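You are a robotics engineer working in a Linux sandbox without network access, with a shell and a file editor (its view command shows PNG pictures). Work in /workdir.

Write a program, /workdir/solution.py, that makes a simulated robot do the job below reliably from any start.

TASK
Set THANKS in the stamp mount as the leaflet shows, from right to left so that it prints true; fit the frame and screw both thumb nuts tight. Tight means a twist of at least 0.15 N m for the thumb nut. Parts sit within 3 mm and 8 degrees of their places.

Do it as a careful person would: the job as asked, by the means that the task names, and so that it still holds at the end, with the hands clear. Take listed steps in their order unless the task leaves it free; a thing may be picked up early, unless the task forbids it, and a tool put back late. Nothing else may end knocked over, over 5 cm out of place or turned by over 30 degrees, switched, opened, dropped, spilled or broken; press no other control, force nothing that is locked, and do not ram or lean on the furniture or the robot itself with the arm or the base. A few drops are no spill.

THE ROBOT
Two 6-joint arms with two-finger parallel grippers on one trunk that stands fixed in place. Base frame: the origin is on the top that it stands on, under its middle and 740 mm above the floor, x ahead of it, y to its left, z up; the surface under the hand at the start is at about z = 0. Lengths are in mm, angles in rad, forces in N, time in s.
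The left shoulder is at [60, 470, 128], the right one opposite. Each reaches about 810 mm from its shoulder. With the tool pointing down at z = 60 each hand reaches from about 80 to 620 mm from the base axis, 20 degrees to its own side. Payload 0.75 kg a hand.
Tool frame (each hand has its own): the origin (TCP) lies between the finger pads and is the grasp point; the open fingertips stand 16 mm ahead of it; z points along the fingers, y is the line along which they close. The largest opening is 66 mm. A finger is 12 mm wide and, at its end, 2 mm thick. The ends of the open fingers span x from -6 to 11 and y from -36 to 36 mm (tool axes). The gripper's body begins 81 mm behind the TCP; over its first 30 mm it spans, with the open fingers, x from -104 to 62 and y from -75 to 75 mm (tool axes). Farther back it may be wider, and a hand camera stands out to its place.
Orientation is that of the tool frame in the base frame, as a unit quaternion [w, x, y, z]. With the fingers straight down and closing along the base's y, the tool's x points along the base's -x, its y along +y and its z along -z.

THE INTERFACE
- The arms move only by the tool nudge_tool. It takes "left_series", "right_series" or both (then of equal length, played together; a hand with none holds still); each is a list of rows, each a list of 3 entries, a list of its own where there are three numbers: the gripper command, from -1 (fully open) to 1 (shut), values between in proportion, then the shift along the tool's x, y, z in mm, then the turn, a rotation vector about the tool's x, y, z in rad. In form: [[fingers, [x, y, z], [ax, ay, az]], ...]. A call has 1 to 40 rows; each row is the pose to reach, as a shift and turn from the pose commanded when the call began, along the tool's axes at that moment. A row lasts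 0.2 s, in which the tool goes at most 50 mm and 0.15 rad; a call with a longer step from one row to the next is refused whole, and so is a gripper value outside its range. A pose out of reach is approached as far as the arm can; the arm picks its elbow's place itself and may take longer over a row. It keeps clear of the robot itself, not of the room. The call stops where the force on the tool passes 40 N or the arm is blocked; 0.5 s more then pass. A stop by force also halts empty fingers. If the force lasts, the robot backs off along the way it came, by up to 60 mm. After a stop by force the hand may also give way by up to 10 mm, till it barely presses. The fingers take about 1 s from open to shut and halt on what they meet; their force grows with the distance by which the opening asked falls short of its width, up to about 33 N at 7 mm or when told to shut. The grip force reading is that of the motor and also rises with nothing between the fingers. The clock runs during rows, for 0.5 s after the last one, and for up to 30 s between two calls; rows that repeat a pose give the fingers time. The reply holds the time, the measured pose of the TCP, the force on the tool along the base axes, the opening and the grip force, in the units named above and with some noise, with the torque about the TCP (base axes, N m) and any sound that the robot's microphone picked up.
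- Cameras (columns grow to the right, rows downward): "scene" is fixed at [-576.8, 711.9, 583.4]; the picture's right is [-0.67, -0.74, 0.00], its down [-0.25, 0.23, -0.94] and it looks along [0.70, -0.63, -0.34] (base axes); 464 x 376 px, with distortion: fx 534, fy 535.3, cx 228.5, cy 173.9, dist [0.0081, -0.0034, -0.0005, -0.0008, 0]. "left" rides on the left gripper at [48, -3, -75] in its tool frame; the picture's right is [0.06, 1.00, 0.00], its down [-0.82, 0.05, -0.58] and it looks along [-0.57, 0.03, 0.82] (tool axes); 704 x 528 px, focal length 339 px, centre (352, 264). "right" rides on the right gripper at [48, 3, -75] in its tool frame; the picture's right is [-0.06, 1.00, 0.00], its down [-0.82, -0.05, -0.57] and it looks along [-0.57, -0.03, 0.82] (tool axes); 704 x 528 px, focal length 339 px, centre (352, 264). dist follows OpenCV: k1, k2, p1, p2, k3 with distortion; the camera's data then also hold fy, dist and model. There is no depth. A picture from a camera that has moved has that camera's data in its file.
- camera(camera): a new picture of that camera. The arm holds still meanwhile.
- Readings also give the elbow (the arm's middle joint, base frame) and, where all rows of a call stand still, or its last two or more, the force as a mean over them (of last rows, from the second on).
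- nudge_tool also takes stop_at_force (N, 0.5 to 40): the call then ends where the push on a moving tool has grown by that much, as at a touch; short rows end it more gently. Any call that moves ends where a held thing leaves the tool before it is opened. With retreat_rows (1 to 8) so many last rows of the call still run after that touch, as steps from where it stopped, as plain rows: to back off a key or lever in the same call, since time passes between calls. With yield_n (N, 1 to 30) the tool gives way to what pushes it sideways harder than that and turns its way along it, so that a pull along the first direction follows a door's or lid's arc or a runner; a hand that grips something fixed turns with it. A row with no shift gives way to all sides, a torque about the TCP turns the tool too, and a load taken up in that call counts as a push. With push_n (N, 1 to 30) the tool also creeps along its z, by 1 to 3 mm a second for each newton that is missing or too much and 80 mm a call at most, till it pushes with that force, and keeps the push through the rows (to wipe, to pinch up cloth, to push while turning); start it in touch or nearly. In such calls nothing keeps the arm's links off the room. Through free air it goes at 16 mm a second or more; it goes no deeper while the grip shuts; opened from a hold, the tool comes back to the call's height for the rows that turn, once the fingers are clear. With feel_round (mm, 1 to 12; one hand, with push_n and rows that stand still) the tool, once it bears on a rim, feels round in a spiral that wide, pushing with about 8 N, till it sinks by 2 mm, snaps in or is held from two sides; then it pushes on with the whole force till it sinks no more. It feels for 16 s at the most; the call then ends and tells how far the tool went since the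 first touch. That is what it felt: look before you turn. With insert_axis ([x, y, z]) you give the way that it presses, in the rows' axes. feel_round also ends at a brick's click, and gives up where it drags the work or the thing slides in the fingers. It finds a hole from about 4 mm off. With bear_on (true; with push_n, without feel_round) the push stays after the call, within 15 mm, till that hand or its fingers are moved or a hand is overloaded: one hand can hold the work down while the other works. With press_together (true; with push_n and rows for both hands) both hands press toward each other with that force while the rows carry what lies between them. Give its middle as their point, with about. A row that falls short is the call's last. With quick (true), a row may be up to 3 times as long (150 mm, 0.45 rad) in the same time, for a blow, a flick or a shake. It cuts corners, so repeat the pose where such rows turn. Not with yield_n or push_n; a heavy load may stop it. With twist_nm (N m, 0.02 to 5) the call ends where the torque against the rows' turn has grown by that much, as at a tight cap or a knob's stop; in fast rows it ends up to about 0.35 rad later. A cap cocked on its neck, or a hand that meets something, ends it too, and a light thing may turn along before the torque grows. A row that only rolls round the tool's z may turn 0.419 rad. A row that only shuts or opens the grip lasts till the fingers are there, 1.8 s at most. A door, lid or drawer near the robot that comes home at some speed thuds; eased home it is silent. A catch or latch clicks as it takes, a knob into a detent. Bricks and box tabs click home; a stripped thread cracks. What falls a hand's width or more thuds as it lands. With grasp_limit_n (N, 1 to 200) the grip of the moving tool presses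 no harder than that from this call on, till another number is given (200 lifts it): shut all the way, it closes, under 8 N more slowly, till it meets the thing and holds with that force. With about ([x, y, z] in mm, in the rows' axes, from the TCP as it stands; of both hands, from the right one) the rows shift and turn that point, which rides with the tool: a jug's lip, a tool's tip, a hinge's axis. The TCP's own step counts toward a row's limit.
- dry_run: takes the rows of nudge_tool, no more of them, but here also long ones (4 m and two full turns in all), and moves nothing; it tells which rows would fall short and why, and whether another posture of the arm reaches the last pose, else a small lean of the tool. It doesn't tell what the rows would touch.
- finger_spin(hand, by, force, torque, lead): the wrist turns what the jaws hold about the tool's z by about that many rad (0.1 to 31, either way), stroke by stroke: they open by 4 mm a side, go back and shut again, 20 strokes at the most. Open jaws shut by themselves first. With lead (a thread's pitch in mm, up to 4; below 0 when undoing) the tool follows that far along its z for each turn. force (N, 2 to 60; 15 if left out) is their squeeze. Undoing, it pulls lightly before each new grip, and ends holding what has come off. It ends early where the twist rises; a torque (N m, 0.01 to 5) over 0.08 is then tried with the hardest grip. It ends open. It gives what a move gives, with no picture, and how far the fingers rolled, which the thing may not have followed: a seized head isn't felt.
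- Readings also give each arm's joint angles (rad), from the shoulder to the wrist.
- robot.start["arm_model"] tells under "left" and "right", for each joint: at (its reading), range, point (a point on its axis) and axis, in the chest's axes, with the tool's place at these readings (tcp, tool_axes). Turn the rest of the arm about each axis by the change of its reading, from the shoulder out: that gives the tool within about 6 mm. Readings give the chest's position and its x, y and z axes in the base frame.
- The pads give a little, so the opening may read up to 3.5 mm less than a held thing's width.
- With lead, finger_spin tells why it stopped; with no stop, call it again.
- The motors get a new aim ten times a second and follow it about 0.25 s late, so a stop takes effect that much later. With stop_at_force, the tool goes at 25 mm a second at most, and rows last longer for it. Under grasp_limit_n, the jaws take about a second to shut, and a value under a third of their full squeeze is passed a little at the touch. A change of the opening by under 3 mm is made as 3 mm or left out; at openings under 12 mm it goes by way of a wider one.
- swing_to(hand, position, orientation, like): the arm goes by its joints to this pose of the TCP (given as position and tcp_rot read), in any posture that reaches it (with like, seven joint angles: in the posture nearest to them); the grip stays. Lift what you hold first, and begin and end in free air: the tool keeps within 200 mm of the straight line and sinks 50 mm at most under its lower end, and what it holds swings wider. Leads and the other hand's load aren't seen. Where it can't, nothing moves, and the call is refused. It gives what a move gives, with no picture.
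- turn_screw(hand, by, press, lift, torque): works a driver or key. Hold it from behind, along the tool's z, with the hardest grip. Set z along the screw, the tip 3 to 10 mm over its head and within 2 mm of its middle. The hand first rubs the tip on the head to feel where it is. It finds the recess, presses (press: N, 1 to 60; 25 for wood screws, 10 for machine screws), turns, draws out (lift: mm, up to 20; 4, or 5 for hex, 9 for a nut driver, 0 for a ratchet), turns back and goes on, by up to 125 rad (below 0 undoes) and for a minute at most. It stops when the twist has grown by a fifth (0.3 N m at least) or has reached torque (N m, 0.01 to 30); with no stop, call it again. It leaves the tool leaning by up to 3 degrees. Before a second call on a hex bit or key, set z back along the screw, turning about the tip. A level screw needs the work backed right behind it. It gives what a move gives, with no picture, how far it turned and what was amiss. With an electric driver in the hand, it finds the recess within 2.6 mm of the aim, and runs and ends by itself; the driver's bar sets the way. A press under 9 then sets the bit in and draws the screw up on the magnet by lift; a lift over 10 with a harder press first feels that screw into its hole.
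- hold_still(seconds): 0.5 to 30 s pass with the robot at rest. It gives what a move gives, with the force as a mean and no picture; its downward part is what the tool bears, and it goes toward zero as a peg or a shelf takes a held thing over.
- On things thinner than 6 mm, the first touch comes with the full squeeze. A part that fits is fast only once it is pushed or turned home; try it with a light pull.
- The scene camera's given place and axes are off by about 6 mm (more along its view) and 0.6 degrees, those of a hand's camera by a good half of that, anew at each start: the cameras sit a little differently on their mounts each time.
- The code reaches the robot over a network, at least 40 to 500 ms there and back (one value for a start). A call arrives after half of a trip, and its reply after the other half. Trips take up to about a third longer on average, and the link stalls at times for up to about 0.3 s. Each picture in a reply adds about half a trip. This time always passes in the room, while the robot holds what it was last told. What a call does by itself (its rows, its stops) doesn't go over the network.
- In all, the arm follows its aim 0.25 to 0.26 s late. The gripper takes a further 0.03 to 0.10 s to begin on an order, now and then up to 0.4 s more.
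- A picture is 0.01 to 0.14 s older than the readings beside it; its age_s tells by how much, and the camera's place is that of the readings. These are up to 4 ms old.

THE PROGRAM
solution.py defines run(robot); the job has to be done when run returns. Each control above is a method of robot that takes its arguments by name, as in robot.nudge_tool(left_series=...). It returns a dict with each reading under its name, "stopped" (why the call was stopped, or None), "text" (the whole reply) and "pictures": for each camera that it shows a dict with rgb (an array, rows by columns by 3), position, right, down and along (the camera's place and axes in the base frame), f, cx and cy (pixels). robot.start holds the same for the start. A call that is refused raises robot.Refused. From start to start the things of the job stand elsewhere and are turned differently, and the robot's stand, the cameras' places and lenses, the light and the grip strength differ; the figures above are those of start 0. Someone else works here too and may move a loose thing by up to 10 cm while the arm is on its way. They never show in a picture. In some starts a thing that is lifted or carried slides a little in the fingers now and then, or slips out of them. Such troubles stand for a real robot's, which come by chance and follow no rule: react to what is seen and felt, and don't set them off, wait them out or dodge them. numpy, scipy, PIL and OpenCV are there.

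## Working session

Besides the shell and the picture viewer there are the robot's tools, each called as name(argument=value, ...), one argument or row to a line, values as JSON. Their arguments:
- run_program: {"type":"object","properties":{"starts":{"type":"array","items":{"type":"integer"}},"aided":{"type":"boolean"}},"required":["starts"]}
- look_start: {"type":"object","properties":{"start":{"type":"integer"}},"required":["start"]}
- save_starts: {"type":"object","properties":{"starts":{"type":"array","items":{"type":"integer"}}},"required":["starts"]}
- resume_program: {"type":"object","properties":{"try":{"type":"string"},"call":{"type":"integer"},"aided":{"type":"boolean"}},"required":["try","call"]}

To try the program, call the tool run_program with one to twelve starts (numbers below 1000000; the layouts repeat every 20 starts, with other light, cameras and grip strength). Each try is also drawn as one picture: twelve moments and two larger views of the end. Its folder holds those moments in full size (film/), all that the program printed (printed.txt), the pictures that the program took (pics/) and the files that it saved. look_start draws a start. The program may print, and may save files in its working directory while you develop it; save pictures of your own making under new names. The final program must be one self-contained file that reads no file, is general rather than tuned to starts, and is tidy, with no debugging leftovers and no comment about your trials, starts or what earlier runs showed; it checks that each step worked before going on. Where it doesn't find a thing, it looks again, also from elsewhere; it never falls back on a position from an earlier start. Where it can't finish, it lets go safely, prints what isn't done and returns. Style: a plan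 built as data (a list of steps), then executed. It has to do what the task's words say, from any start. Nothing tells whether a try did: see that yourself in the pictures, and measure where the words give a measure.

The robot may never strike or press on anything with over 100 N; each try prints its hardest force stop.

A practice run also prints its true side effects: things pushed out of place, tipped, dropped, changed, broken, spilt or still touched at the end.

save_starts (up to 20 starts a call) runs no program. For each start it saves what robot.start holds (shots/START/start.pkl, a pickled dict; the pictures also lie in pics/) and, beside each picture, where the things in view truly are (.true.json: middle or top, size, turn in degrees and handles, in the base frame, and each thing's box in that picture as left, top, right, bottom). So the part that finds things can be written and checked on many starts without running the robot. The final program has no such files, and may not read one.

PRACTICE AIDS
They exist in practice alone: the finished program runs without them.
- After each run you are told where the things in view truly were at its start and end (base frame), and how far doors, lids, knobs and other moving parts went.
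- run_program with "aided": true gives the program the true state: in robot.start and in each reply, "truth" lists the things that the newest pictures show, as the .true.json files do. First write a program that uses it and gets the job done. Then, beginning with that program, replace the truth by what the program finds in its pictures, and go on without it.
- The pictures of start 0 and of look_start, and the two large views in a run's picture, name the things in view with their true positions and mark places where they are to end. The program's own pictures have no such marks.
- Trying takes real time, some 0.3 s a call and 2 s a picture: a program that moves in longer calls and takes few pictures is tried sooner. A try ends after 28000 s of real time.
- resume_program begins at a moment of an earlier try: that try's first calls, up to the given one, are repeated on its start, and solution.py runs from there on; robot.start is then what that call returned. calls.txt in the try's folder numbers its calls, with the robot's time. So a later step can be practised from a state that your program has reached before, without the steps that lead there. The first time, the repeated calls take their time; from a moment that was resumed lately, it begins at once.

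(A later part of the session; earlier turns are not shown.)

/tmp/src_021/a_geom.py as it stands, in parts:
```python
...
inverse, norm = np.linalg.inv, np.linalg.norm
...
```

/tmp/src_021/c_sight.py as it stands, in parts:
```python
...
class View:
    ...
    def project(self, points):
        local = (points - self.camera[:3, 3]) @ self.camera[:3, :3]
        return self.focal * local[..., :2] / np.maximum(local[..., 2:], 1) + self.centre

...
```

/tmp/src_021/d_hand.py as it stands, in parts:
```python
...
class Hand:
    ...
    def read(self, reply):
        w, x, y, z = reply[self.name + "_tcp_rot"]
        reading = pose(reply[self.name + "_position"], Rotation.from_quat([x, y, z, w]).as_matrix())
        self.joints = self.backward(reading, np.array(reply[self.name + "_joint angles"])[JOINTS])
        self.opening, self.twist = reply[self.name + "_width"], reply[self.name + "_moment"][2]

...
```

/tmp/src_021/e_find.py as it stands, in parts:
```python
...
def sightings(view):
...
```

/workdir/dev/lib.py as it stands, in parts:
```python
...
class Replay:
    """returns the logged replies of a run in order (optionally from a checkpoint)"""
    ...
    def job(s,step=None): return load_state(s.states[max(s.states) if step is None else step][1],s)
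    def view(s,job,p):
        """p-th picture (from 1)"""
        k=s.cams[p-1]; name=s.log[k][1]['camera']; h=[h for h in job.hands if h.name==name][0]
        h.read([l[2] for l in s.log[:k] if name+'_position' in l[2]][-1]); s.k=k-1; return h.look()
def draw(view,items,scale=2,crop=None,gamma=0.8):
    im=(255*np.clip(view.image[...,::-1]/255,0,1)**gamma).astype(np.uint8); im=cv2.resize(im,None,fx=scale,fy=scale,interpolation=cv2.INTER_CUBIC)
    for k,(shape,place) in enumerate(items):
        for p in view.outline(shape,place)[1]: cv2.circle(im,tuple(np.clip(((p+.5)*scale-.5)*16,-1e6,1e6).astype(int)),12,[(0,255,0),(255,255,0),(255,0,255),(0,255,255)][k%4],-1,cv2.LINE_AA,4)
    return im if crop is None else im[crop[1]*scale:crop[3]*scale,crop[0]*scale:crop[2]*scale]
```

run_program(
  starts=[7,9,11,13,100,101,112,115,116,117,118,119],
  aided=true,
)

```text
start 7: the program ran to its end; ended at 1134 s after 579 calls; force stops 0; side effects: none; picture: runs/021_start7/film.png
truly, at the start (base frame, mm): letter t block middle [421.0, 111.0, 14.0], turned -15.0 degrees; letter h block middle [404.0, -290.0, 14.0], turned -138.0 degrees; letter a block middle [283.0, 106.0, 14.0], turned 169.0 degrees; letter n block middle [541.0, -308.0, 14.0], turned -50.0 degrees; letter k block middle [385.0, -66.0, 14.0], turned -2.0 degrees; letter s block middle [405.0, -13.0, 14.0], turned 7.0 degrees; metal frame middle [200.0, -55.0, 14.0], turned -112.0 degrees; thumb nut middle [466.0, -10.0, 6.0], turned 138.0 degrees; thumb nut middle [326.0, -269.0, 6.0], turned 19.0 degrees; letter o block middle [439.0, 60.0, 14.0], turned -94.0 degrees; stamp mount middle [335.0, -70.0, 20.0], turned -90.0 degrees; letter u block middle [435.0, -96.0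, 14.0], turned -87.0 degrees; frame rest middle [200.0, -55.0, 6.0], turned -112.0 degrees; leaflet middle [620.0, -46.0, 133.0], turned -92.0 degrees; wooden rod middle [238.0, 436.0, 20.0], turned 90.0 degrees; yellow ribbon spool middle [442.0, 436.0, 42.0], turned 0.0 degrees
truly, at the end (base frame, mm): letter t block middle [335.0, -118.0, 32.0], turned -91.0 degrees; letter h block middle [335.0, -99.0, 32.0], turned -91.0 degrees; letter a block middle [335.0, -80.0, 32.0], turned -91.0 degrees; letter n block middle [335.0, -62.0, 32.0], turned 90.0 degrees; letter k block middle [336.0, -43.0, 32.0], turned -90.0 degrees; letter s block middle [336.0, -24.0, 32.0], turned -90.0 degrees; metal frame middle [335.0, -70.0, 28.0], turned -90.0 degrees; thumb nut middle [334.0, -162.0, 35.0], turned 86.0 degrees; thumb nut middle [336.0, 22.0, 35.0], turned 89.0 degrees; wooden rod middle [238.0, 436.0, 20.0], turned 90.0 degrees; rod rest middle [238.0, 433.0, 11.0], turned -90.0 degrees; yellow ribbon spool middle [442.0, 436.0, 42.0], turned 0.0 degrees; dispenser cradle middle [335.0, 540.0, 29.0], turned -90.0 degrees; stamp mount middle [335.0, -70.0, 20.0], turned -91.0 degrees; spool rest middle [442.0, 540.0, 18.0], turned -90.0 degrees; letter u block middle [435.0, -96.0, 14.0], turned -87.0 degrees
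The first nut is tight: the wrist read 0.34 and 0.26 N m.
fit second nut: the right hand did not get through its move: stopped in row 7 (right hand): the held thing left the tool; the commanded pose is now the measured one
fit second nut: the left hand did not get through its move: stopped in row 14 (left hand): the held thing left the tool; the commanded pose is now the measured one
The second nut is tight: the wrist read 0.30 and 0.36 N m.
THANKS is set, the frame is on and both nuts are tight.

start 9: the program ran to its end; ended at 1033 s after 477 calls; force stops 0; side effects: none; picture: runs/021_start9/film.png
truly, at the start (base frame, mm): letter t block middle [459.0, -189.0, 14.0], turned 70.0 degrees; letter h block middle [272.0, -288.0, 14.0], turned 91.0 degrees; letter a block middle [404.0, 193.0, 14.0], turned -16.0 degrees; letter n block middle [367.0, -288.0, 14.0], turned 12.0 degrees; letter k block middle [382.0, 115.0, 14.0], turned 125.0 degrees; letter s block middle [410.0, -323.0, 14.0], turned -153.0 degrees; metal frame middle [236.0, -74.0, 14.0], turned -93.0 degrees; thumb nut middle [295.0, 106.0, 6.0], turned 61.0 degrees; thumb nut middle [115.0, -184.0, 6.0], turned 156.0 degrees; letter o block middle [439.0, 60.0, 14.0], turned -94.0 degrees; stamp mount middle [335.0, -70.0, 20.0], turned -90.0 degrees; letter u block middle [435.0, -96.0, 14.0], turned -87.0 degrees; frame rest middle [236.0, -74.0, 6.0], turned -93.0 degrees; leaflet middle [616.0, -32.0, 133.0], turned -94.0 degrees; yellow ribbon spool middle [442.0, 436.0, 42.0], turned 0.0 degrees; rod rest middle [238.0, 433.0, 11.0], turned -90.0 degrees
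truly, at the end (base frame, mm): letter t block middle [335.0, -118.0, 32.0], turned -90.0 degrees; letter h block middle [335.0, -99.0, 32.0], turned -91.0 degrees; letter a block middle [335.0, -80.0, 32.0], turned -91.0 degrees; letter n block middle [335.0, -61.0, 32.0], turned -91.0 degrees; letter k block middle [336.0, -42.0, 32.0], turned -91.0 degrees; letter s block middle [336.0, -21.0, 32.0], turned -91.0 degrees; metal frame middle [336.0, -70.0, 28.0], turned 89.0 degrees; thumb nut middle [336.0, 23.0, 35.0], turned -106.0 degrees; thumb nut middle [334.0, -161.0, 35.0], turned -130.0 degrees; frame rest middle [236.0, -74.0, 6.0], turned -93.0 degrees; stamp mount middle [335.0, -69.0, 20.0], turned -91.0 degrees; letter u block middle [435.0, -96.0, 14.0], turned -87.0 degrees; letter o block middle [439.0, 60.0, 14.0], turned -94.0 degrees
fit T: not seen at its seat: T
The first nut is tight: the wrist read 0.33 and 0.30 N m.
The second nut is tight: the wrist read 0.32 and 0.30 N m.
THANKS is set, the frame is on and both nuts are tight.

start 11: the program ran to its end; ended at 1041 s after 479 calls; force stops 0; side effects: none; picture: runs/021_start11/film.png
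truly, at the start (base frame, mm): letter t block middle [428.0, -280.0, 14.0], turned -159.0 degrees; letter h block middle [479.0, -259.0, 14.0], turned 71.0 degrees; letter a block middle [272.0, 106.0, 14.0], turned -71.0 degrees; letter n block middle [416.0, -39.0, 14.0], turned -26.0 degrees; letter k block middle [448.0, -152.0, 14.0], turned -10.0 degrees; letter s block middle [110.0, -117.0, 14.0], turned 25.0 degrees; metal frame middle [246.0, -75.0, 14.0], turned -92.0 degrees; thumb nut middle [471.0, 142.0, 6.0], turned 24.0 degrees; thumb nut middle [173.0, -280.0, 6.0], turned 149.0 degrees; letter o block middle [439.0, 60.0, 14.0], turned -94.0 degrees; stamp mount middle [335.0, -70.0, 20.0], turned -90.0 degrees; letter u block middle [435.0, -96.0, 14.0], turned -87.0 degrees; frame rest middle [246.0, -75.0, 6.0], turned -92.0 degrees; leaflet middle [624.0, -92.0, 133.0], turned -93.0 degrees
truly, at the end (base frame, mm): letter t block middle [336.0, -119.0, 32.0], turned -90.0 degrees; letter h block middle [336.0, -100.0, 32.0], turned -90.0 degrees; letter a block middle [336.0, -81.0, 32.0], turned -90.0 degrees; letter n block middle [335.0, -62.0, 32.0], turned 90.0 degrees; letter k block middle [336.0, -43.0, 32.0], turned -90.0 degrees; letter s block middle [336.0, -24.0, 32.0], turned -90.0 degrees; metal frame middle [335.0, -71.0, 28.0], turned 90.0 degrees; thumb nut middle [335.0, -163.0, 35.0], turned 97.0 degrees; thumb nut middle [336.0, 21.0, 35.0], turned -138.0 degrees; frame rest middle [246.0, -75.0, 6.0], turned -92.0 degrees; stamp mount middle [336.0, -71.0, 20.0], turned -90.0 degrees; letter u block middle [435.0, -96.0, 14.0], turned -87.0 degrees; letter o block middle [439.0, 60.0, 14.0], turned -94.0 degrees
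fit N: not seen at its seat: N
The first nut is tight: the wrist read 0.31 and 0.36 N m.
The second nut is tight: the wrist read 0.30 and 0.24 N m.
THANKS is set, the frame is on and both nuts are tight.

start 13: the program ran to its end; ended at 981 s after 487 calls; force stops 0; side effects: none; picture: runs/021_start13/film.png
truly, at the start (base frame, mm): letter t block middle [420.0, 134.0, 14.0], turned 73.0 degrees; letter h block middle [385.0, 92.0, 14.0], turned -90.0 degrees; letter a block middle [232.0, 166.0, 14.0], turned 159.0 degrees; letter n block middle [236.0, -322.0, 14.0], turned -7.0 degrees; letter k block middle [114.0, -6.0, 14.0], turned 34.0 degrees; letter s block middle [431.0, -293.0, 14.0], turned 66.0 degrees; metal frame middle [230.0, -92.0, 14.0], turned -96.0 degrees; thumb nut middle [264.0, 84.0, 6.0], turned 71.0 degrees; thumb nut middle [360.0, -376.0, 6.0], turned 104.0 degrees; letter o block middle [439.0, 60.0, 14.0], turned -94.0 degrees; letter u block middle [435.0, -96.0, 14.0], turned -87.0 degrees; stamp mount middle [335.0, -70.0, 20.0], turned -90.0 degrees; frame rest middle [230.0, -92.0, 6.0], turned -96.0 degrees; leaflet middle [580.0, -72.0, 133.0], turned -90.0 degrees; wooden rod middle [238.0, 436.0, 20.0], turned 90.0 degrees; yellow ribbon spool middle [442.0, 436.0, 42.0], turned 0.0 degrees
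truly, at the end (base frame, mm): letter t block middle [335.0, -118.0, 32.0], turned -90.0 degrees; letter h block middle [335.0, -99.0, 32.0], turned 90.0 degrees; letter a block middle [335.0, -81.0, 32.0], turned -90.0 degrees; letter n block middle [335.0, -62.0, 32.0], turned -90.0 degrees; letter k block middle [336.0, -43.0, 32.0], turned -90.0 degrees; letter s block middle [336.0, -24.0, 32.0], turned -90.0 degrees; metal frame middle [335.0, -70.0, 28.0], turned 90.0 degrees; thumb nut middle [334.0, -162.0, 35.0], turned 145.0 degrees; thumb nut middle [336.0, 22.0, 35.0], turned 177.0 degrees; wooden rod middle [238.0, 436.0, 20.0], turned 90.0 degrees; rod rest middle [238.0, 433.0, 11.0], turned -90.0 degrees; yellow ribbon spool middle [442.0, 436.0, 42.0], turned 0.0 degrees; dispenser cradle middle [335.0, 540.0, 29.0], turned -90.0 degrees; frame rest middle [230.0, -92.0, 6.0], turned -96.0 degrees; stamp mount middle [335.0, -70.0, 20.0], turned -91.0 degrees; spool rest middle [442.0, 540.0, 18.0], turned -90.0 degrees
The first nut is tight: the wrist read 0.34 and 0.30 N m.
The second nut is tight: the wrist read 0.32 and 0.30 N m.
THANKS is set, the frame is on and both nuts are tight.

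start 100: the program ran to its end; ended at 973 s after 468 calls; force stops 0; side effects: none; picture: runs/021_start100/film.png
truly, at the start (base frame, mm): letter t block middle [159.0, -1.0, 14.0], turned 92.0 degrees; letter h block middle [392.0, 15.0, 14.0], turned 175.0 degrees; letter a block middle [437.0, 14.0, 14.0], turned 64.0 degrees; letter n block middle [452.0, -166.0, 14.0], turned 43.0 degrees; letter k block middle [319.0, 167.0, 14.0], turned 24.0 degrees; letter s block middle [248.0, 73.0, 14.0], turned -71.0 degrees; metal frame middle [237.0, -70.0, 14.0], turned -90.0 degrees; thumb nut middle [433.0, -49.0, 6.0], turned 167.0 degrees; thumb nut middle [398.0, -317.0, 6.0], turned -98.0 degrees; letter o block middle [439.0, 60.0, 14.0], turned -94.0 degrees; stamp mount middle [335.0, -70.0, 20.0], turned -90.0 degrees; frame rest middle [237.0, -70.0, 6.0], turned -90.0 degrees; letter u block middle [435.0, -96.0, 14.0], turned -87.0 degrees; leaflet middle [616.0, -20.0, 133.0], turned -89.0 degrees; wooden rod middle [238.0, 436.0, 20.0], turned 90.0 degrees; rod rest middle [238.0, 433.0, 11.0], turned -90.0 degrees
truly, at the end (base frame, mm): letter t block middle [334.0, -119.0, 32.0], turned -91.0 degrees; letter h block middle [334.0, -100.0, 32.0], turned -91.0 degrees; letter a block middle [334.0, -81.0, 32.0], turned -91.0 degrees; letter n block middle [335.0, -62.0, 32.0], turned -91.0 degrees; letter k block middle [335.0, -43.0, 32.0], turned -90.0 degrees; letter s block middle [335.0, -25.0, 32.0], turned -90.0 degrees; metal frame middle [334.0, -71.0, 28.0], turned 90.0 degrees; thumb nut middle [334.0, -163.0, 35.0], turned 174.0 degrees; thumb nut middle [336.0, 21.0, 35.0], turned -30.0 degrees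; wooden rod middle [238.0, 436.0, 20.0], turned 90.0 degrees; rod rest middle [238.0, 433.0, 11.0], turned -90.0 degrees; stamp mount middle [335.0, -71.0, 20.0], turned -91.0 degrees; frame rest middle [237.0, -70.0, 6.0], turned -90.0 degrees; letter u block middle [435.0, -96.0, 14.0], turned -87.0 degrees; letter o block middle [439.0, 60.0, 14.0], turned -94.0 degrees
The first nut is tight: the wrist read 0.32 and 0.31 N m.
The second nut is tight: the wrist read 0.34 and 0.36 N m.
THANKS is set, the frame is on and both nuts are tight.

start 101: the program ran to its end; ended at 933 s after 446 calls; force stops 0; side effects: none; picture: runs/021_start101/film.png
truly, at the start (base frame, mm): letter t block middle [387.0, -154.0, 14.0], turned -12.0 degrees; letter h block middle [97.0, -214.0, 14.0], turned -45.0 degrees; letter a block middle [414.0, -37.0, 14.0], turned -71.0 degrees; letter n block middle [251.0, -335.0, 14.0], turned -157.0 degrees; letter k block middle [378.0, 164.0, 14.0], turned -23.0 degrees; letter s block middle [86.0, 2.0, 14.0], turned -49.0 degrees; metal frame middle [185.0, -86.0, 14.0], turned -88.0 degrees; thumb nut middle [164.0, 128.0, 6.0], turned 116.0 degrees; thumb nut middle [195.0, 67.0, 6.0], turned -17.0 degrees; letter o block middle [389.0, 60.0, 14.0], turned -94.0 degrees; letter u block middle [385.0, -96.0, 14.0], turned -87.0 degrees; stamp mount middle [285.0, -70.0, 20.0], turned -90.0 degrees; frame rest middle [185.0, -86.0, 6.0], turned -88.0 degrees; leaflet middle [573.0, -132.0, 133.0], turned -90.0 degrees; yellow ribbon spool middle [392.0, 436.0, 42.0], turned 0.0 degrees; wooden rod middle [188.0, 436.0, 20.0], turned 90.0 degrees
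truly, at the end (base frame, mm): letter t block middle [285.0, -118.0, 32.0], turned -90.0 degrees; letter h block middle [285.0, -99.0, 32.0], turned -90.0 degrees; letter a block middle [285.0, -80.0, 32.0], turned -90.0 degrees; letter n block middle [286.0, -61.0, 32.0], turned 90.0 degrees; letter k block middle [285.0, -43.0, 32.0], turned -90.0 degrees; letter s block middle [285.0, -24.0, 32.0], turned -91.0 degrees; metal frame middle [285.0, -70.0, 28.0], turned 90.0 degrees; thumb nut middle [286.0, 22.0, 35.0], turned 8.0 degrees; thumb nut middle [284.0, -162.0, 35.0], turned 56.0 degrees; wooden rod middle [188.0, 436.0, 20.0], turned 90.0 degrees; yellow ribbon spool middle [392.0, 436.0, 42.0], turned 0.0 degrees; rod rest middle [188.0, 433.0, 11.0], turned -90.0 degrees; dispenser cradle middle [285.0, 540.0, 29.0], turned -90.0 degrees; spool rest middle [392.0, 540.0, 18.0], turned -90.0 degrees; letter u block middle [385.0, -96.0, 14.0], turned -87.0 degrees; stamp mount middle [285.0, -70.0, 20.0], turned -90.0 degrees
fit A: not seen at its seat: A
The first nut is tight: the wrist read 0.30 and 0.32 N m.
The second nut is tight: the wrist read 0.32 and 0.34 N m.
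THANKS is set, the frame is on and both nuts are tight.

start 112: the program ran to its end; ended at 978 s after 457 calls; force stops 0; side effects: none; picture: runs/021_start112/film.png
truly, at the start (base frame, mm): letter t block middle [359.0, 3.0, 14.0], turned 98.0 degrees; letter h block middle [388.0, 51.0, 14.0], turned -136.0 degrees; letter a block middle [439.0, 82.0, 14.0], turned 141.0 degrees; letter n block middle [245.0, -367.0, 14.0], turned -62.0 degrees; letter k block middle [387.0, -99.0, 14.0], turned -149.0 degrees; letter s block middle [403.0, -328.0, 14.0], turned -74.0 degrees; metal frame middle [153.0, -144.0, 14.0], turned -115.0 degrees; thumb nut middle [272.0, 53.0, 6.0], turned 164.0 degrees; thumb nut middle [335.0, -436.0, 6.0], turned 108.0 degrees; green ribbon spool middle [392.0, 492.0, 42.0], turned 0.0 degrees; blue ribbon spool middle [392.0, 440.0, 42.0], turned 0.0 degrees; orange ribbon spool middle [392.0, 544.0, 42.0], turned 0.0 degrees; red ribbon spool middle [392.0, 388.0, 42.0], turned 0.0 degrees; spool rest middle [392.0, 440.0, 18.0], turned -90.0 degrees; leaflet middle [569.0, 440.0, 133.0], turned -90.0 degrees; yellow ribbon spool middle [392.0, 336.0, 42.0], turned 0.0 degrees
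truly, at the end (base frame, mm): letter t block middle [286.0, -218.0, 32.0], turned -90.0 degrees; letter h block middle [285.0, -199.0, 32.0], turned 90.0 degrees; letter a block middle [286.0, -180.0, 32.0], turned -90.0 degrees; letter n block middle [285.0, -161.0, 32.0], turned 90.0 degrees; letter k block middle [285.0, -142.0, 32.0], turned -90.0 degrees; letter s block middle [285.0, -123.0, 32.0], turned -90.0 degrees; metal frame middle [286.0, -170.0, 28.0], turned 90.0 degrees; thumb nut middle [286.0, -77.0, 35.0], turned -125.0 degrees; thumb nut middle [286.0, -261.0, 35.0], turned 176.0 degrees; yellow ribbon spool middle [392.0, 336.0, 42.0], turned 0.0 degrees; wooden rod middle [188.0, 336.0, 20.0], turned 90.0 degrees; rod rest middle [188.0, 333.0, 11.0], turned -90.0 degrees; dispenser cradle middle [285.0, 440.0, 29.0], turned -90.0 degrees; blue ribbon spool middle [392.0, 440.0, 42.0], turned 0.0 degrees; stamp mount middle [286.0, -169.0, 20.0], turned -90.0 degrees; spool rest middle [392.0, 440.0, 18.0], turned -90.0 degrees
The first nut is tight: the wrist read 0.32 and 0.26 N m.
The second nut is tight: the wrist read 0.32 and 0.32 N m.
THANKS is set, the frame is on and both nuts are tight.

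start 115: the program ran to its end; ended at 989 s after 464 calls; force stops 0; side effects: none; picture: runs/021_start115/film.png
truly, at the start (base frame, mm): letter t block middle [381.0, 105.0, 14.0], turned 65.0 degrees; letter h block middle [253.0, -341.0, 14.0], turned -3.0 degrees; letter a block middle [229.0, 149.0, 14.0], turned 92.0 degrees; letter n block middle [411.0, -353.0, 14.0], turned 130.0 degrees; letter k block middle [438.0, -134.0, 14.0], turned -46.0 degrees; letter s block middle [104.0, -158.0, 14.0], turned -177.0 degrees; metal frame middle [164.0, -62.0, 14.0], turned -88.0 degrees; thumb nut middle [304.0, -315.0, 6.0], turned -100.0 degrees; thumb nut middle [177.0, -247.0, 6.0], turned -67.0 degrees; letter o block middle [389.0, 10.0, 14.0], turned -94.0 degrees; letter u block middle [385.0, -146.0, 14.0], turned -87.0 degrees; stamp mount middle [285.0, -120.0, 20.0], turned -90.0 degrees; leaflet middle [584.0, -239.0, 133.0], turned -89.0 degrees; frame rest middle [164.0, -62.0, 6.0], turned -88.0 degrees; wooden rod middle [188.0, 386.0, 20.0], turned 90.0 degrees; rod rest middle [188.0, 383.0, 11.0], turned -90.0 degrees
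truly, at the end (base frame, mm): letter t block middle [284.0, -169.0, 32.0], turned -90.0 degrees; letter h block middle [285.0, -150.0, 32.0], turned -90.0 degrees; letter a block middle [285.0, -131.0, 32.0], turned -90.0 degrees; letter n block middle [285.0, -112.0, 32.0], turned -90.0 degrees; letter k block middle [285.0, -93.0, 32.0], turned -90.0 degrees; letter s block middle [286.0, -74.0, 32.0], turned -90.0 degrees; metal frame middle [285.0, -121.0, 28.0], turned 90.0 degrees; thumb nut middle [285.0, -212.0, 35.0], turned -33.0 degrees; thumb nut middle [286.0, -28.0, 35.0], turned 5.0 degrees; yellow ribbon spool middle [392.0, 386.0, 42.0], turned 0.0 degrees; wooden rod middle [188.0, 386.0, 20.0], turned 90.0 degrees; red ribbon spool middle [392.0, 438.0, 42.0], turned 0.0 degrees; rod rest middle [188.0, 383.0, 11.0], turned -90.0 degrees; dispenser cradle middle [285.0, 490.0, 29.0], turned -90.0 degrees; spool rest middle [392.0, 490.0, 18.0], turned -90.0 degrees; stamp mount middle [285.0, -120.0, 20.0], turned -90.0 degrees
The first nut is tight: the wrist read 0.30 and 0.31 N m.
The second nut is tight: the wrist read 0.30 and 0.40 N m.
THANKS is set, the frame is on and both nuts are tight.

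start 116: the program ran to its end; ended at 1022 s after 444 calls; force stops 0; side effects: none; picture: runs/021_start116/film.png
truly, at the start (base frame, mm): letter t block middle [463.0, -171.0, 14.0], turned 170.0 degrees; letter h block middle [375.0, -361.0, 14.0], turned 168.0 degrees; letter a block middle [337.0, 255.0, 14.0], turned 10.0 degrees; letter n block middle [137.0, -202.0, 14.0], turned -120.0 degrees; letter k block middle [397.0, 133.0, 14.0], turned -13.0 degrees; letter s block middle [261.0, -241.0, 14.0], turned 61.0 degrees; metal frame middle [237.0, -9.0, 14.0], turned -87.0 degrees; thumb nut middle [459.0, 131.0, 6.0], turned 160.0 degrees; thumb nut middle [279.0, -306.0, 6.0], turned 43.0 degrees; stamp mount middle [335.0, -70.0, 20.0], turned -90.0 degrees; letter o block middle [439.0, 60.0, 14.0], turned -94.0 degrees; letter u block middle [435.0, -96.0, 14.0], turned -87.0 degrees; frame rest middle [237.0, -9.0, 6.0], turned -87.0 degrees; leaflet middle [631.0, -37.0, 133.0], turned -89.0 degrees; yellow ribbon spool middle [442.0, 436.0, 42.0], turned 0.0 degrees; rod rest middle [238.0, 433.0, 11.0], turned -90.0 degrees
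truly, at the end (base frame, mm): letter t block middle [334.0, -118.0, 32.0], turned -91.0 degrees; letter h block middle [334.0, -99.0, 32.0], turned -91.0 degrees; letter a block middle [335.0, -80.0, 32.0], turned -91.0 degrees; letter n block middle [335.0, -61.0, 32.0], turned 89.0 degrees; letter k block middle [335.0, -42.0, 32.0], turned -90.0 degrees; letter s block middle [335.0, -23.0, 32.0], turned -91.0 degrees; metal frame middle [335.0, -70.0, 28.0], turned 89.0 degrees; thumb nut middle [336.0, 23.0, 35.0], turned 51.0 degrees; thumb nut middle [334.0, -161.0, 35.0], turned 112.0 degrees; stamp mount middle [335.0, -69.0, 20.0], turned -91.0 degrees; letter u block middle [435.0, -96.0, 14.0], turned -87.0 degrees; frame rest middle [237.0, -9.0, 6.0], turned -87.0 degrees; letter o block middle [439.0, 60.0, 14.0], turned -94.0 degrees
The first nut is tight: the wrist read 0.32 and 0.33 N m.
The second nut is tight: the wrist read 0.32 and 0.40 N m.
THANKS is set, the frame is on and both nuts are tight.

start 117: the program ran to its end; ended at 1062 s after 508 calls; force stops 0; side effects: none; picture: runs/021_start117/film.png
truly, at the start (base frame, mm): letter t block middle [273.0, 40.0, 14.0], turned -69.0 degrees; letter h block middle [438.0, -145.0, 14.0], turned 23.0 degrees; letter a block middle [411.0, -252.0, 14.0], turned -2.0 degrees; letter n block middle [165.0, -185.0, 14.0], turned -30.0 degrees; letter k block middle [351.0, -336.0, 14.0], turned -98.0 degrees; letter s block middle [433.0, -88.0, 14.0], turned 114.0 degrees; metal frame middle [245.0, -132.0, 14.0], turned -88.0 degrees; thumb nut middle [411.0, 28.0, 6.0], turned -103.0 degrees; thumb nut middle [458.0, -302.0, 6.0], turned 23.0 degrees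; green ribbon spool middle [442.0, 492.0, 42.0], turned 0.0 degrees; blue ribbon spool middle [442.0, 440.0, 42.0], turned 0.0 degrees; orange ribbon spool middle [442.0, 544.0, 42.0], turned 0.0 degrees; red ribbon spool middle [442.0, 388.0, 42.0], turned 0.0 degrees; dispenser cradle middle [335.0, 440.0, 29.0], turned -90.0 degrees; spool rest middle [442.0, 440.0, 18.0], turned -90.0 degrees; yellow ribbon spool middle [442.0, 336.0, 42.0], turned 0.0 degrees
truly, at the end (base frame, mm): letter t block middle [336.0, -219.0, 32.0], turned -90.0 degrees; letter h block middle [336.0, -200.0, 32.0], turned -90.0 degrees; letter a block middle [336.0, -181.0, 32.0], turned -90.0 degrees; letter n block middle [336.0, -162.0, 32.0], turned -90.0 degrees; letter k block middle [336.0, -143.0, 32.0], turned -90.0 degrees; letter s block middle [336.0, -124.0, 32.0], turned -90.0 degrees; metal frame middle [336.0, -171.0, 28.0], turned -90.0 degrees; thumb nut middle [336.0, -262.0, 35.0], turned -34.0 degrees; thumb nut middle [336.0, -78.0, 35.0], turned 6.0 degrees; wooden rod middle [238.0, 336.0, 20.0], turned 90.0 degrees; rod rest middle [238.0, 333.0, 11.0], turned -90.0 degrees; dispenser cradle middle [335.0, 440.0, 29.0], turned -90.0 degrees; yellow ribbon spool middle [442.0, 336.0, 42.0], turned 0.0 degrees; red ribbon spool middle [442.0, 388.0, 42.0], turned 0.0 degrees; stamp mount middle [336.0, -170.0, 20.0], turned -90.0 degrees; blue ribbon spool middle [442.0, 440.0, 42.0], turned 0.0 degrees
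fit N: not seen at its seat: N
The first nut is tight: the wrist read 0.31 and 0.34 N m.
The second nut is tight: the wrist read 0.30 and 0.32 N m.
THANKS is set, the frame is on and both nuts are tight.

start 118: the program ran to its end; ended at 1135 s after 502 calls; force stops 0; side effects: none; picture: runs/021_start118/film.png
truly, at the start (base frame, mm): letter t block middle [420.0, -247.0, 14.0], turned -78.0 degrees; letter h block middle [364.0, -392.0, 14.0], turned 56.0 degrees; letter a block middle [469.0, 194.0, 14.0], turned 176.0 degrees; letter n block middle [185.0, -123.0, 14.0], turned -95.0 degrees; letter k block middle [263.0, 139.0, 14.0], turned 140.0 degrees; letter s block middle [444.0, -145.0, 14.0], turned 43.0 degrees; metal frame middle [245.0, -73.0, 14.0], turned -91.0 degrees; thumb nut middle [351.0, 113.0, 6.0], turned 6.0 degrees; thumb nut middle [268.0, -240.0, 6.0], turned -78.0 degrees; letter u block middle [435.0, -96.0, 14.0], turned -87.0 degrees; stamp mount middle [335.0, -70.0, 20.0], turned -90.0 degrees; letter o block middle [439.0, 60.0, 14.0], turned -94.0 degrees; frame rest middle [245.0, -73.0, 6.0], turned -91.0 degrees; leaflet middle [612.0, -46.0, 133.0], turned -91.0 degrees; wooden rod middle [238.0, 436.0, 20.0], turned 90.0 degrees; yellow ribbon spool middle [442.0, 436.0, 42.0], turned 0.0 degrees
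truly, at the end (base frame, mm): letter t block middle [335.0, -119.0, 32.0], turned -90.0 degrees; letter h block middle [335.0, -100.0, 32.0], turned -90.0 degrees; letter a block middle [335.0, -81.0, 32.0], turned -90.0 degrees; letter n block middle [335.0, -62.0, 32.0], turned 90.0 degrees; letter k block middle [336.0, -43.0, 32.0], turned -90.0 degrees; letter s block middle [336.0, -24.0, 32.0], turned -90.0 degrees; metal frame middle [336.0, -71.0, 28.0], turned 90.0 degrees; thumb nut middle [336.0, 22.0, 35.0], turned -100.0 degrees; thumb nut middle [334.0, -162.0, 35.0], turned -9.0 degrees; frame rest middle [245.0, -73.0, 6.0], turned -91.0 degrees; stamp mount middle [335.0, -70.0, 20.0], turned -90.0 degrees; letter u block middle [435.0, -96.0, 14.0], turned -87.0 degrees; letter o block middle [439.0, 60.0, 14.0], turned -94.0 degrees
fit T: not seen at its seat: T
The first nut is tight: the wrist read 0.30 and 0.30 N m.
The second nut is tight: the wrist read 0.32 and 0.36 N m.
THANKS is set, the frame is on and both nuts are tight.

start 119: the program ran to its end; ended at 1068 s after 473 calls; force stops 0; side effects: none; picture: runs/021_start119/film.png
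truly, at the start (base frame, mm): letter t block middle [443.0, -202.0, 14.0], turned 130.0 degrees; letter h block middle [428.0, -301.0, 14.0], turned 125.0 degrees; letter a block middle [354.0, 187.0, 14.0], turned -52.0 degrees; letter n block middle [162.0, -241.0, 14.0], turned 7.0 degrees; letter k block middle [363.0, 121.0, 14.0], turned 15.0 degrees; letter s block middle [457.0, -33.0, 14.0], turned 32.0 degrees; metal frame middle [231.0, -67.0, 14.0], turned -93.0 degrees; thumb nut middle [142.0, -123.0, 6.0], turned -138.0 degrees; thumb nut middle [328.0, -314.0, 6.0], turned 79.0 degrees; letter o block middle [439.0, 60.0, 14.0], turned -94.0 degrees; stamp mount middle [335.0, -70.0, 20.0], turned -90.0 degrees; frame rest middle [231.0, -67.0, 6.0], turned -93.0 degrees; letter u block middle [435.0, -96.0, 14.0], turned -87.0 degrees; wooden rod middle [238.0, 436.0, 20.0], turned 90.0 degrees; leaflet middle [606.0, -100.0, 133.0], turned -91.0 degrees; yellow ribbon spool middle [442.0, 436.0, 42.0], turned 0.0 degrees
truly, at the end (base frame, mm): letter t block middle [335.0, -118.0, 32.0], turned -90.0 degrees; letter h block middle [335.0, -99.0, 32.0], turned -90.0 degrees; letter a block middle [335.0, -80.0, 32.0], turned -90.0 degrees; letter n block middle [335.0, -61.0, 32.0], turned -90.0 degrees; letter k block middle [336.0, -42.0, 32.0], turned -90.0 degrees; letter s block middle [336.0, -22.0, 32.0], turned -90.0 degrees; metal frame middle [335.0, -69.0, 28.0], turned 90.0 degrees; thumb nut middle [335.0, -161.0, 35.0], turned -69.0 degrees; thumb nut middle [336.0, 23.0, 35.0], turned 152.0 degrees; wooden rod middle [238.0, 436.0, 20.0], turned 90.0 degrees; rod rest middle [238.0, 433.0, 11.0], turned -90.0 degrees;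 yellow ribbon spool middle [442.0, 436.0, 42.0], turned 0.0 degrees; red ribbon spool middle [442.0, 488.0, 42.0], turned 0.0 degrees; dispenser cradle middle [335.0, 540.0, 29.0], turned -90.0 degrees; stamp mount middle [335.0, -69.0, 20.0], turned -90.0 degrees; spool rest middle [442.0, 540.0, 18.0], turned -90.0 degrees
fit H: not seen at its seat: H
The first nut is tight: the wrist read 0.30 and 0.32 N m.
The second nut is tight: the wrist read 0.35 and 0.40 N m.
THANKS is set, the frame is on and both nuts are tight.
```

```bash
cd /workdir; cp -r src /tmp/src_021; python3 dev/brief.py 21
```

```text
7: 1134s cpu88.49 | su | T:lrR | H | A:l | N:rrR | K | S | ch | fr p3 | fi p2 s0,0,-3/0 | tifi o3 | seR | se:rlR o2 | se:lrR o5 | tise o8 | ch
   #11 c367 p58 fit second nut the right hand stopped in row 7 (right hand): the held thing left the tool
   #12 c387 p60 fit second nut the left hand stopped in row 14 (left hand): the held thing left the tool
9: 1033s cpu69.35 | su | T s-0,0,-4/0 | T | H | A:l | N s1,-0,2/0 | K:l | S | ch | fr p2 s-0,-0,-3/0 | fi:ll | tifi o2 | se | tise | ch
   #1 c64 p21 fit T not seen at its seat: T
11: 1041s cpu72.12 | su | T:rr | H | A:l s-0,0,-3/5 | N s0,0,-4/1 | N | K | S | ch | fr | fi | tifi o8 | se:lrR | tise | ch
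   #4 c137 p35 fit N not seen at its seat: N
13: 981s cpu66.93 | su | T:lrR | H:lrR | A:l p3 | N | K:rr | S | ch | fr | fi | tifi | se:lrR | tise | ch
100: 972s cpu72.79 | su | T | H s-1,-1,2/0 | A | N | K:l s0,-0,2/0 | S s-1,-0,2/1 | ch | fr p2 | fi p2 | tifi | se p5 | tise | ch
101: 933s cpu67.02 | su | T | H | A | A | N | K:l | S | ch | fr | fi:l | tifi | se | tise | ch
   #3 c104 p29 fit A not seen at its seat: A
112: 978s cpu65.15 | su | T | H p2 | A:lrR | N | K | S s-1,1,-3/0 | ch | fr | fi | tifi | se | tise | ch
115: 989s cpu64.04 | su | T:lrrR | H | A:lrR | N | K | S | ch | fr | fi | tifi | se | tise | ch
116: 1022s cpu65.88 | su | T | H | A:l | N | K:l | S | ch | fr | fi:l | tifi o2 | se | tise | ch
117: 1062s cpu75.68 | su | T:rr | H | A | N o2 | N | K | S | ch | fr | fi:rr | tifi | se:lrR | tise | ch
   #4 c165 p47 fit N not seen at its seat: N
118: 1135s cpu79.51 | su | T | T | H:rr | A:l s1,-0,-3/1 | N:rr | K:l | S | ch | fr | fi:l | tifi o3 | se | tise | ch
   #1 c63 p21 fit T not seen at its seat: T
119: 1068s cpu70.09 | su | T | H | H | A:l | N p2 | K:l | S | ch | fr | fi | tifi o4 | se | tise | ch
   #2 c93 p28 fit H not seen at its seat: H
```

```bash
cd /workdir; show(){ awk "/STEP $2 /{f=1} /STEP $(($2+2)) /{f=0} f" runs/021_start$1/notes.txt | grep -v "^\S* \S* \S* mount\|approach\|spot\|take" | grep -v "fitted [THANKS] .*True" | cut -c1-150; echo; }; show 9 1; show 101 3; show 118 1; show 119 2
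```

```text
[30 p13 36s] ==== STEP 1 fit T
[33 p14 52s] found S <438.8 59.2 0.0 y-175.0 t0.0,0.0> 0.78 ['410,-323,14/-153/0']
[35 p14 56s] settle off (0.7 -0.3 1.8 | 0.1 -0.1 0.0)
[43 p15 69s] held T (-0.2 0.4 -4.1 | -0.4 -0.5 -0.0) 95 0.87 <336.6 -112.2 50.7 y-89.5 t0.4,0.4> ['337,-114,65/-90/1'] 20.90
[46 p16 72s] held T (-0.1 0.2 0.3 | 0.5 -0.0 0.1) 101 0.92 <335.1 -112.4 28.5 y-89.7 t-0.5,0.1> ['335,-115,43/-90/1'] 20.90
[47 p16 74s]   lower (0.4 0.1 3.2 | -0.1 0.0 0.1) [-2.9, -3.0, 1.8] ['334,-115,38/-90/0']
[48 p16 76s]   lower (0.3 0.3 0.3 | -0.1 -0.0 0.1) [0.1, 3.1, 4.1] ['335,-115,35/-90/0']
[49 p16 77s] slid (1.1 -0.9 3.7 | 0.0 0.3 0.1) ([7.9, 10.4, -1.2], [-0.24, 0.14, -0.05]) ['334,-119,36/-90/0']
[53 p17 82s]    fitted T <-0.2 -45.4 17.6 y-89.7 t-0.0,-0.1> 44 1.00 False ['334,-116,32/-90/0']
[58 p19 92s]    fitted T <-0.3 -45.4 17.5 y-89.7 t-0.1,-0.0> 41 0.93 False ['334,-116,32/-90/0']
[61 p20 99s]    fitted T <-0.3 -45.5 17.4 y-89.7 t0.0,-0.1> 44 1.00 False ['334,-116,32/-90/0']
[64 p21 107s]    fitted T <-0.3 -45.5 17.4 y-90.0 t-0.1,-0.0> 44 1.00 False ['334,-116,32/-90/0']
[64 p21 107s] TROUBLE fit T not seen at its seat: T
[64 p21 107s] ==== STEP 2 fit T
[68 p22 115s] found S <409.7 -319.0 0.0 y-150.0 t0.0,0.0> 0.79 ['410,-323,14/-153/0']
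[75 p23 124s] held T (0.2 -0.4 0.4 | -0.1 0.5 -0.3) 92 0.91 <334.1 -113.6 55.3 y-90.3 t0.1,-0.5> ['334,-116,70/-90/1'] 20.90
[78 p24 128s] held T (0.0 0.0 0.0 | 0.0 -0.0 0.0) 95 0.94 <333.1 -112.9 28.9 y-89.6 t-0.3,-0.1> ['333,-115,44/-90/1'] 20.90
[79 p24 129s]   lower (-0.2 -0.3 5.3 | -0.1 0.2 -0.1) [2.3, 1.3, 3.1] ['333,-115,40/-90/1']
[80 p24 130s]   lower (-0.7 -0.1 2.5 | -0.1 0.2 -0.1) [1.5, 1.5, 3.7] ['333,-115,38/-90/1']
[81 p24 132s]   lower (0.3 0.2 -0.2 | -0.0 0.1 -0.2) [1.1, 2.5, 4.5] ['333,-116,35/-90/1']
[82 p24 133s] slid (0.4 -0.1 2.3 | 0.2 0.5 -0.2) ([9.0, 10.7, -2.8], [-0.22, 0.12, 0.01]) ['333,-120,35/-90/1']
[86 p25 139s]    fitted T <-0.1 -46.6 17.7 y-89.7 t0.0,-0.0> 44 1.00 False ['334,-118,32/-90/0']
[91 p27 148s]    fitted T <-0.1 -46.6 17.6 y-89.6 t-0.1,0.0> 43 0.98 False ['334,-118,32/-90/0']

[72 p21 105s] ==== STEP 3 fit A
[82 p23 118s] held A (0.1 0.2 -0.1 | -0.0 0.4 -0.1) 97 0.93 <291.1 -74.1 55.8 y-90.5 t0.2,-0.6> ['287,-77,71/-90/0'] 20.80
[85 p24 122s] held A (-0.0 0.1 0.2 | 0.1 -0.1 0.2) 95 0.91 <289.8 -73.7 29.6 y-90.0 t-0.5,-0.4> ['286,-76,45/-90/1'] 20.80
[86 p24 124s]   lower (-0.3 0.0 7.1 | 0.1 0.1 -0.3) [0.4, 0.5, 3.1] ['285,-78,42/-90/0']
[87 p24 125s]   lower (0.2 -0.1 3.3 | -0.1 -0.0 -0.3) [1.2, 2.6, 3.5] ['285,-78,38/-90/0']
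[88 p24 126s]   lower (0.2 0.1 -0.1 | -0.1 -0.0 -0.3) [0.6, 2.7, 3.9] ['285,-78,35/-90/0']
[89 p24 128s] slid (0.4 -0.6 2.5 | 0.1 0.5 -0.2) ([4.1, 11.5, -3.0], [-0.01, 0.06, -0.03]) ['284,-82,35/-90/0']
[93 p25 132s]    fitted A <0.3 -7.9 17.4 y-90.1 t0.1,-0.1> 46 0.96 False ['285,-79,32/-90/0']
[95 p26 134s]    fitted A <0.3 -8.2 17.4 y-90.2 t0.1,-0.0> 43 0.90 False ['285,-79,32/-90/0']
[98 p27 142s]    fitted A <0.3 -8.1 17.3 y-90.0 t0.1,0.3> 46 0.96 False ['285,-79,32/-90/0']
[101 p28 149s]    fitted A <0.3 -7.9 17.5 y-90.1 t0.1,-0.0> 43 0.90 False ['285,-79,32/-90/0']
[104 p29 156s]    fitted A <0.3 -8.1 17.4 y-90.0 t0.1,0.1> 47 0.98 False ['285,-79,32/-90/0']
[104 p29 156s] TROUBLE fit A not seen at its seat: A
[104 p29 156s] ==== STEP 4 fit A
[115 p31 173s] held A (0.2 0.3 -0.0 | -0.4 0.5 0.1) 101 0.92 <292.5 -73.4 55.5 y-90.4 t0.3,-0.8> ['288,-76,71/-90/0'] 20.80
[118 p32 177s] held A (0.0 0.1 -0.0 | 0.3 -0.1 0.3) 98 0.91 <290.5 -75.6 28.3 y-89.9 t-0.1,-0.3> ['286,-78,44/-90/0'] 20.80
[119 p32 179s]   lower (-0.1 -0.3 5.2 | -0.0 -0.1 -0.1) [0.9, 1.7, 3.9] ['286,-78,40/-90/1']
[120 p32 180s]   lower (0.3 -0.0 1.2 | 0.0 0.2 0.0) [1.4, 2.8, 4.0] ['286,-79,36/-90/1']
[121 p32 182s]   lower (-0.2 0.0 -1.4 | 0.0 0.2 0.0) [1.5, 2.9, 4.9] ['286,-78,34/-90/1']
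[122 p32 183s] slid (-0.2 -0.8 3.3 | 0.2 0.7 0.0) ([7.0, 14.0, -1.5], [-0.17, 0.06, 0.03]) ['285,-82,36/-90/1']

[30 p13 41s] ==== STEP 1 fit T
[41 p15 74s] held T (0.4 0.9 -0.0 | -0.2 0.4 -0.0) 96 0.94 <333.9 -114.1 56.7 y-90.1 t0.1,-0.6> ['337,-115,72/-90/1'] 20.70
[44 p16 79s] held T (0.0 0.0 0.0 | 0.0 -0.0 -0.1) 97 0.95 <332.1 -113.2 28.6 y-90.2 t-0.1,-0.1> ['335,-114,44/-90/1'] 20.70
[45 p16 81s]   lower (-0.2 0.5 5.9 | 0.2 0.2 -0.0) [1.0, 3.0, 3.6] ['335,-114,41/-90/1']
[46 p16 82s]   lower (-0.8 0.5 2.2 | 0.1 0.2 -0.0) [1.1, 2.0, 4.5] ['335,-114,37/-90/1']
[47 p16 84s]   lower (0.3 -0.4 -0.8 | 0.0 0.2 -0.0) [-0.5, 0.8, 2.9] ['335,-115,34/-90/1']
[48 p16 86s] slid (1.5 -0.8 1.3 | 0.1 0.2 -0.0) ([7.3, 10.9, -0.8], [-0.18, 0.15, -0.03]) ['334,-119,34/-90/1']
[52 p17 90s]    fitted T <0.5 -46.4 17.8 y-89.8 t0.1,0.0> 44 1.00 False ['335,-117,32/-90/0']
[57 p19 101s]    fitted T <0.4 -46.4 17.9 y-89.7 t0.1,-0.0> 43 0.98 False ['335,-117,32/-90/0']
[60 p20 109s]    fitted T <0.4 -46.5 17.6 y-90.0 t0.1,0.0> 44 1.00 False ['335,-117,32/-90/0']
[63 p21 117s]    fitted T <0.4 -46.4 17.6 y-90.1 t0.1,-0.0> 43 0.98 False ['335,-117,32/-90/0']
[63 p21 117s] TROUBLE fit T not seen at its seat: T
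[63 p21 117s] ==== STEP 2 fit T
[67 p22 126s] found N <360.0 -387.5 0.0 y50.0 t0.0,0.0> 0.81 ['185,-123,14/-95/0']
[74 p23 136s] held T (0.3 -0.5 -0.7 | -0.4 0.1 -0.0) 99 0.95 <332.4 -115.9 54.8 y-90.4 t0.4,0.1> ['335,-117,70/-90/0'] 20.70
[77 p24 141s] held T (0.0 0.0 -0.1 | 0.0 0.1 -0.0) 97 0.93 <331.7 -114.3 28.5 y-90.4 t-0.0,-0.2> ['335,-115,44/-90/1'] 20.70
[78 p24 143s]   lower (-0.4 0.6 5.4 | 0.2 0.3 -0.1) [2.1, 2.4, 4.4] ['335,-115,40/-90/1']
[79 p24 144s]   lower (0.2 -0.0 2.5 | 0.1 0.1 -0.1) [2.6, 2.0, 4.9] ['335,-115,37/-90/1']
[80 p24 146s]   lower (-0.7 -0.1 -2.0 | 0.2 0.3 -0.1) [1.6, 1.2, 5.2] ['335,-115,33/-90/1']
[81 p24 148s] slid (1.2 0.4 0.8 | 0.3 0.3 0.1) ([7.9, 11.2, -2.0], [-0.16, 0.12, 0.05]) ['335,-119,33/-90/1']

[60 p20 108s] ==== STEP 2 fit H
[72 p22 134s] held H (-0.5 -0.6 -1.5 | -0.5 -0.3 -0.3) 114 0.93 <332.3 -94.8 53.0 y-90.1 t0.7,0.2> ['336,-95,68/-90/1'] 20.80
[75 p23 138s] held H (0.0 -0.0 0.0 | 0.0 -0.0 -0.0) 116 0.94 <331.1 -95.2 28.0 y-89.4 t0.0,-0.2> ['334,-96,43/-90/0'] 20.80
[76 p23 141s]   lower (0.4 -0.1 4.1 | 0.2 0.0 0.0) [-7.4, -9.8, 0.0] ['334,-94,39/-90/1']
[77 p23 142s]   lower (-0.3 0.3 0.7 | 0.3 0.1 0.0) [2.7, 2.7, 4.1] ['335,-94,36/-90/1']
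[78 p23 144s] slid (2.8 0.7 1.5 | 0.2 0.1 0.0) ([8.2, 12.3, -0.7], [-0.23, 0.19, -0.01]) ['335,-100,34/-90/1']
[82 p24 149s]    fitted H <0.4 -26.1 18.0 y-90.0 t0.2,0.2> 60 1.00 False ['335,-98,32/-90/0']
[84 p25 152s]    fitted H <0.4 -26.4 17.6 y-89.8 t0.1,-0.2> 50 0.83 False ['335,-98,32/-90/0']
[87 p26 160s]    fitted H <0.4 -26.3 17.5 y-90.1 t0.1,0.2> 60 1.00 False ['335,-98,32/-90/0']
[90 p27 167s]    fitted H <0.3 -26.1 17.8 y-89.8 t0.1,0.2> 60 1.00 False ['335,-98,32/-90/0']
[93 p28 175s]    fitted H <0.3 -26.3 17.9 y-90.3 t0.1,0.1> 58 0.97 False ['335,-98,32/-90/0']
[93 p28 175s] TROUBLE fit H not seen at its seat: H
[93 p28 175s] ==== STEP 3 fit H
[104 p30 194s] held H (0.3 0.4 0.6 | -0.2 0.3 -0.4) 105 0.93 <333.3 -94.7 55.8 y-90.1 t0.2,-0.5> ['337,-96,71/-90/0'] 20.80
[107 p31 199s] held H (-0.0 0.0 0.1 | 0.0 -0.1 0.1) 104 0.92 <330.1 -95.4 27.3 y-89.5 t0.0,-0.2> ['333,-96,42/-90/0'] 20.80
[108 p31 201s]   lower (0.7 -0.1 2.9 | 0.1 -0.0 -0.0) [2.0, 3.0, 4.5] ['334,-97,38/-90/0']
[109 p31 203s]   lower (0.2 0.3 -1.0 | 0.1 0.1 -0.0) [1.0, 2.3, 3.6] ['334,-97,34/-90/0']
[110 p31 204s] slid (0.0 -0.2 1.5 | 0.2 0.5 0.1) ([8.9, 14.1, -1.3], [-0.21, 0.1, -0.01]) ['334,-101,34/-90/0']
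```

```bash
cd /workdir; grep "found" runs/021_start*/notes.txt | grep -v " p13 " | sed 's#runs/021_start##; s#/notes.txt##' | cut -c1-140; cat > /tmp/t.py <<'E'
exec(open('/workdir/dev/lib.py').read())
ims=[]
for run,p,st,P in (('21/9',14,1,(438.8,59.2,28)),('21/118',22,2,(360,-387.5,28))):
    R=Replay(run); job=R.job(st); v=R.view(job,p)
    for s in sightings(v):
        if norm(s.point-P)<15: print(s.point,{k:round(float(x),2) for k,x in s.scores.items()},norm(s.point-v.camera[:3,3]),v.camera[2,3])
    c=v.project(np.array(P)).astype(int); print(c)
    im=draw(v,[],1); cv2.circle(im,tuple(c),25,(0,255,0),1); ims.append(im)
cv2.imwrite('/tmp/v.png',np.hstack(ims))
E
python3 /tmp/t.py
```

```text
11:[33 p14 58s] found T <425.9 -341.4 0.0 y-160.0 t0.0,0.0> 0.96 ['418,-346,14/-161/0']
115:[51 p16 86s] found T <201.8 -20.4 0.0 y0.0 t0.0,0.0> 0.96 ['207,-20,14/-1/0']
117:[63 p27 93s] found T <368.6 31.1 0.0 y-75.0 t0.0,0.0> 0.89 ['365,31,14/-77/0']
117:[131 p40 202s] found first nut <451.7 -299.2 0.3 y-0.0 t-0.2,-0.1> 0.54 ['411,28,6/-103/0', '458,-302,6/23/0']
117:[260 p66 424s] found first nut <460.4 -303.3 -0.7 y0.0 t0.1,0.2> 0.79 ['411,28,6/-103/0', '458,-302,6/23/0']
117:[264 p67 430s] found U <437.5 -197.5 0.0 y-90.0 t0.0,0.0> 0.92 ['435,-196,14/-87/0']
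118:[67 p22 126s] found N <360.0 -387.5 0.0 y50.0 t0.0,0.0> 0.81 ['185,-123,14/-95/0']
118:[168 p49 295s] found N <182.3 -124.2 0.0 y85.0 t0.0,0.0> 0.87 ['185,-123,14/-95/0']
13:[168 p37 262s] found K <130.6 -71.3 0.0 y30.0 t0.0,0.0> 0.97 ['134,-71,14/32/0']
7:[372 p59 694s] found second nut <479.8 -2.1 -0.5 y0.0 t-0.1,0.1> 0.86 ['478,-1,6/129/0', '336,21,35/89/0']
7:[417 p73 757s] found second nut <414.6 50.2 0.0 y0.0 t-0.1,0.1> 0.86 ['412,52,6/48/0', '336,21,35/89/0']
9:[33 p14 52s] found S <438.8 59.2 0.0 y-175.0 t0.0,0.0> 0.78 ['410,-323,14/-153/0']
9:[68 p22 115s] found S <409.7 -319.0 0.0 y-150.0 t0.0,0.0> 0.79 ['410,-323,14/-153/0']
9:[98 p29 164s] found first nut <292.8 98.8 0.2 y-0.0 t-0.1,0.0> 0.57 ['295,106,6/61/0', '115,-184,6/156/0']
9:[250 p57 428s] found first nut <295.1 108.5 0.2 y-0.0 t0.0,-0.0> 0.72 ['295,106,6/61/0', '115,-184,6/156/0']
[438.79  58.85  27.7 ] {'T': 0.69, 'H': 0.76, 'A': 0.81, 'N': 0.82, 'K': 0.8, 'S': 0.89, 'O': 0.85, 'U': 0.78} 311.85753577587155 149.17706922944456
[513 461]
[ 359.98 -386.53   27.7 ] {'T': 0.71, 'H': 0.86, 'A': 0.76, 'N': 0.91, 'K': 0.8, 'S': 0.82, 'O': 0.69, 'U': 0.73} 340.2769109043832 161.4841300293445
[399 474]
```

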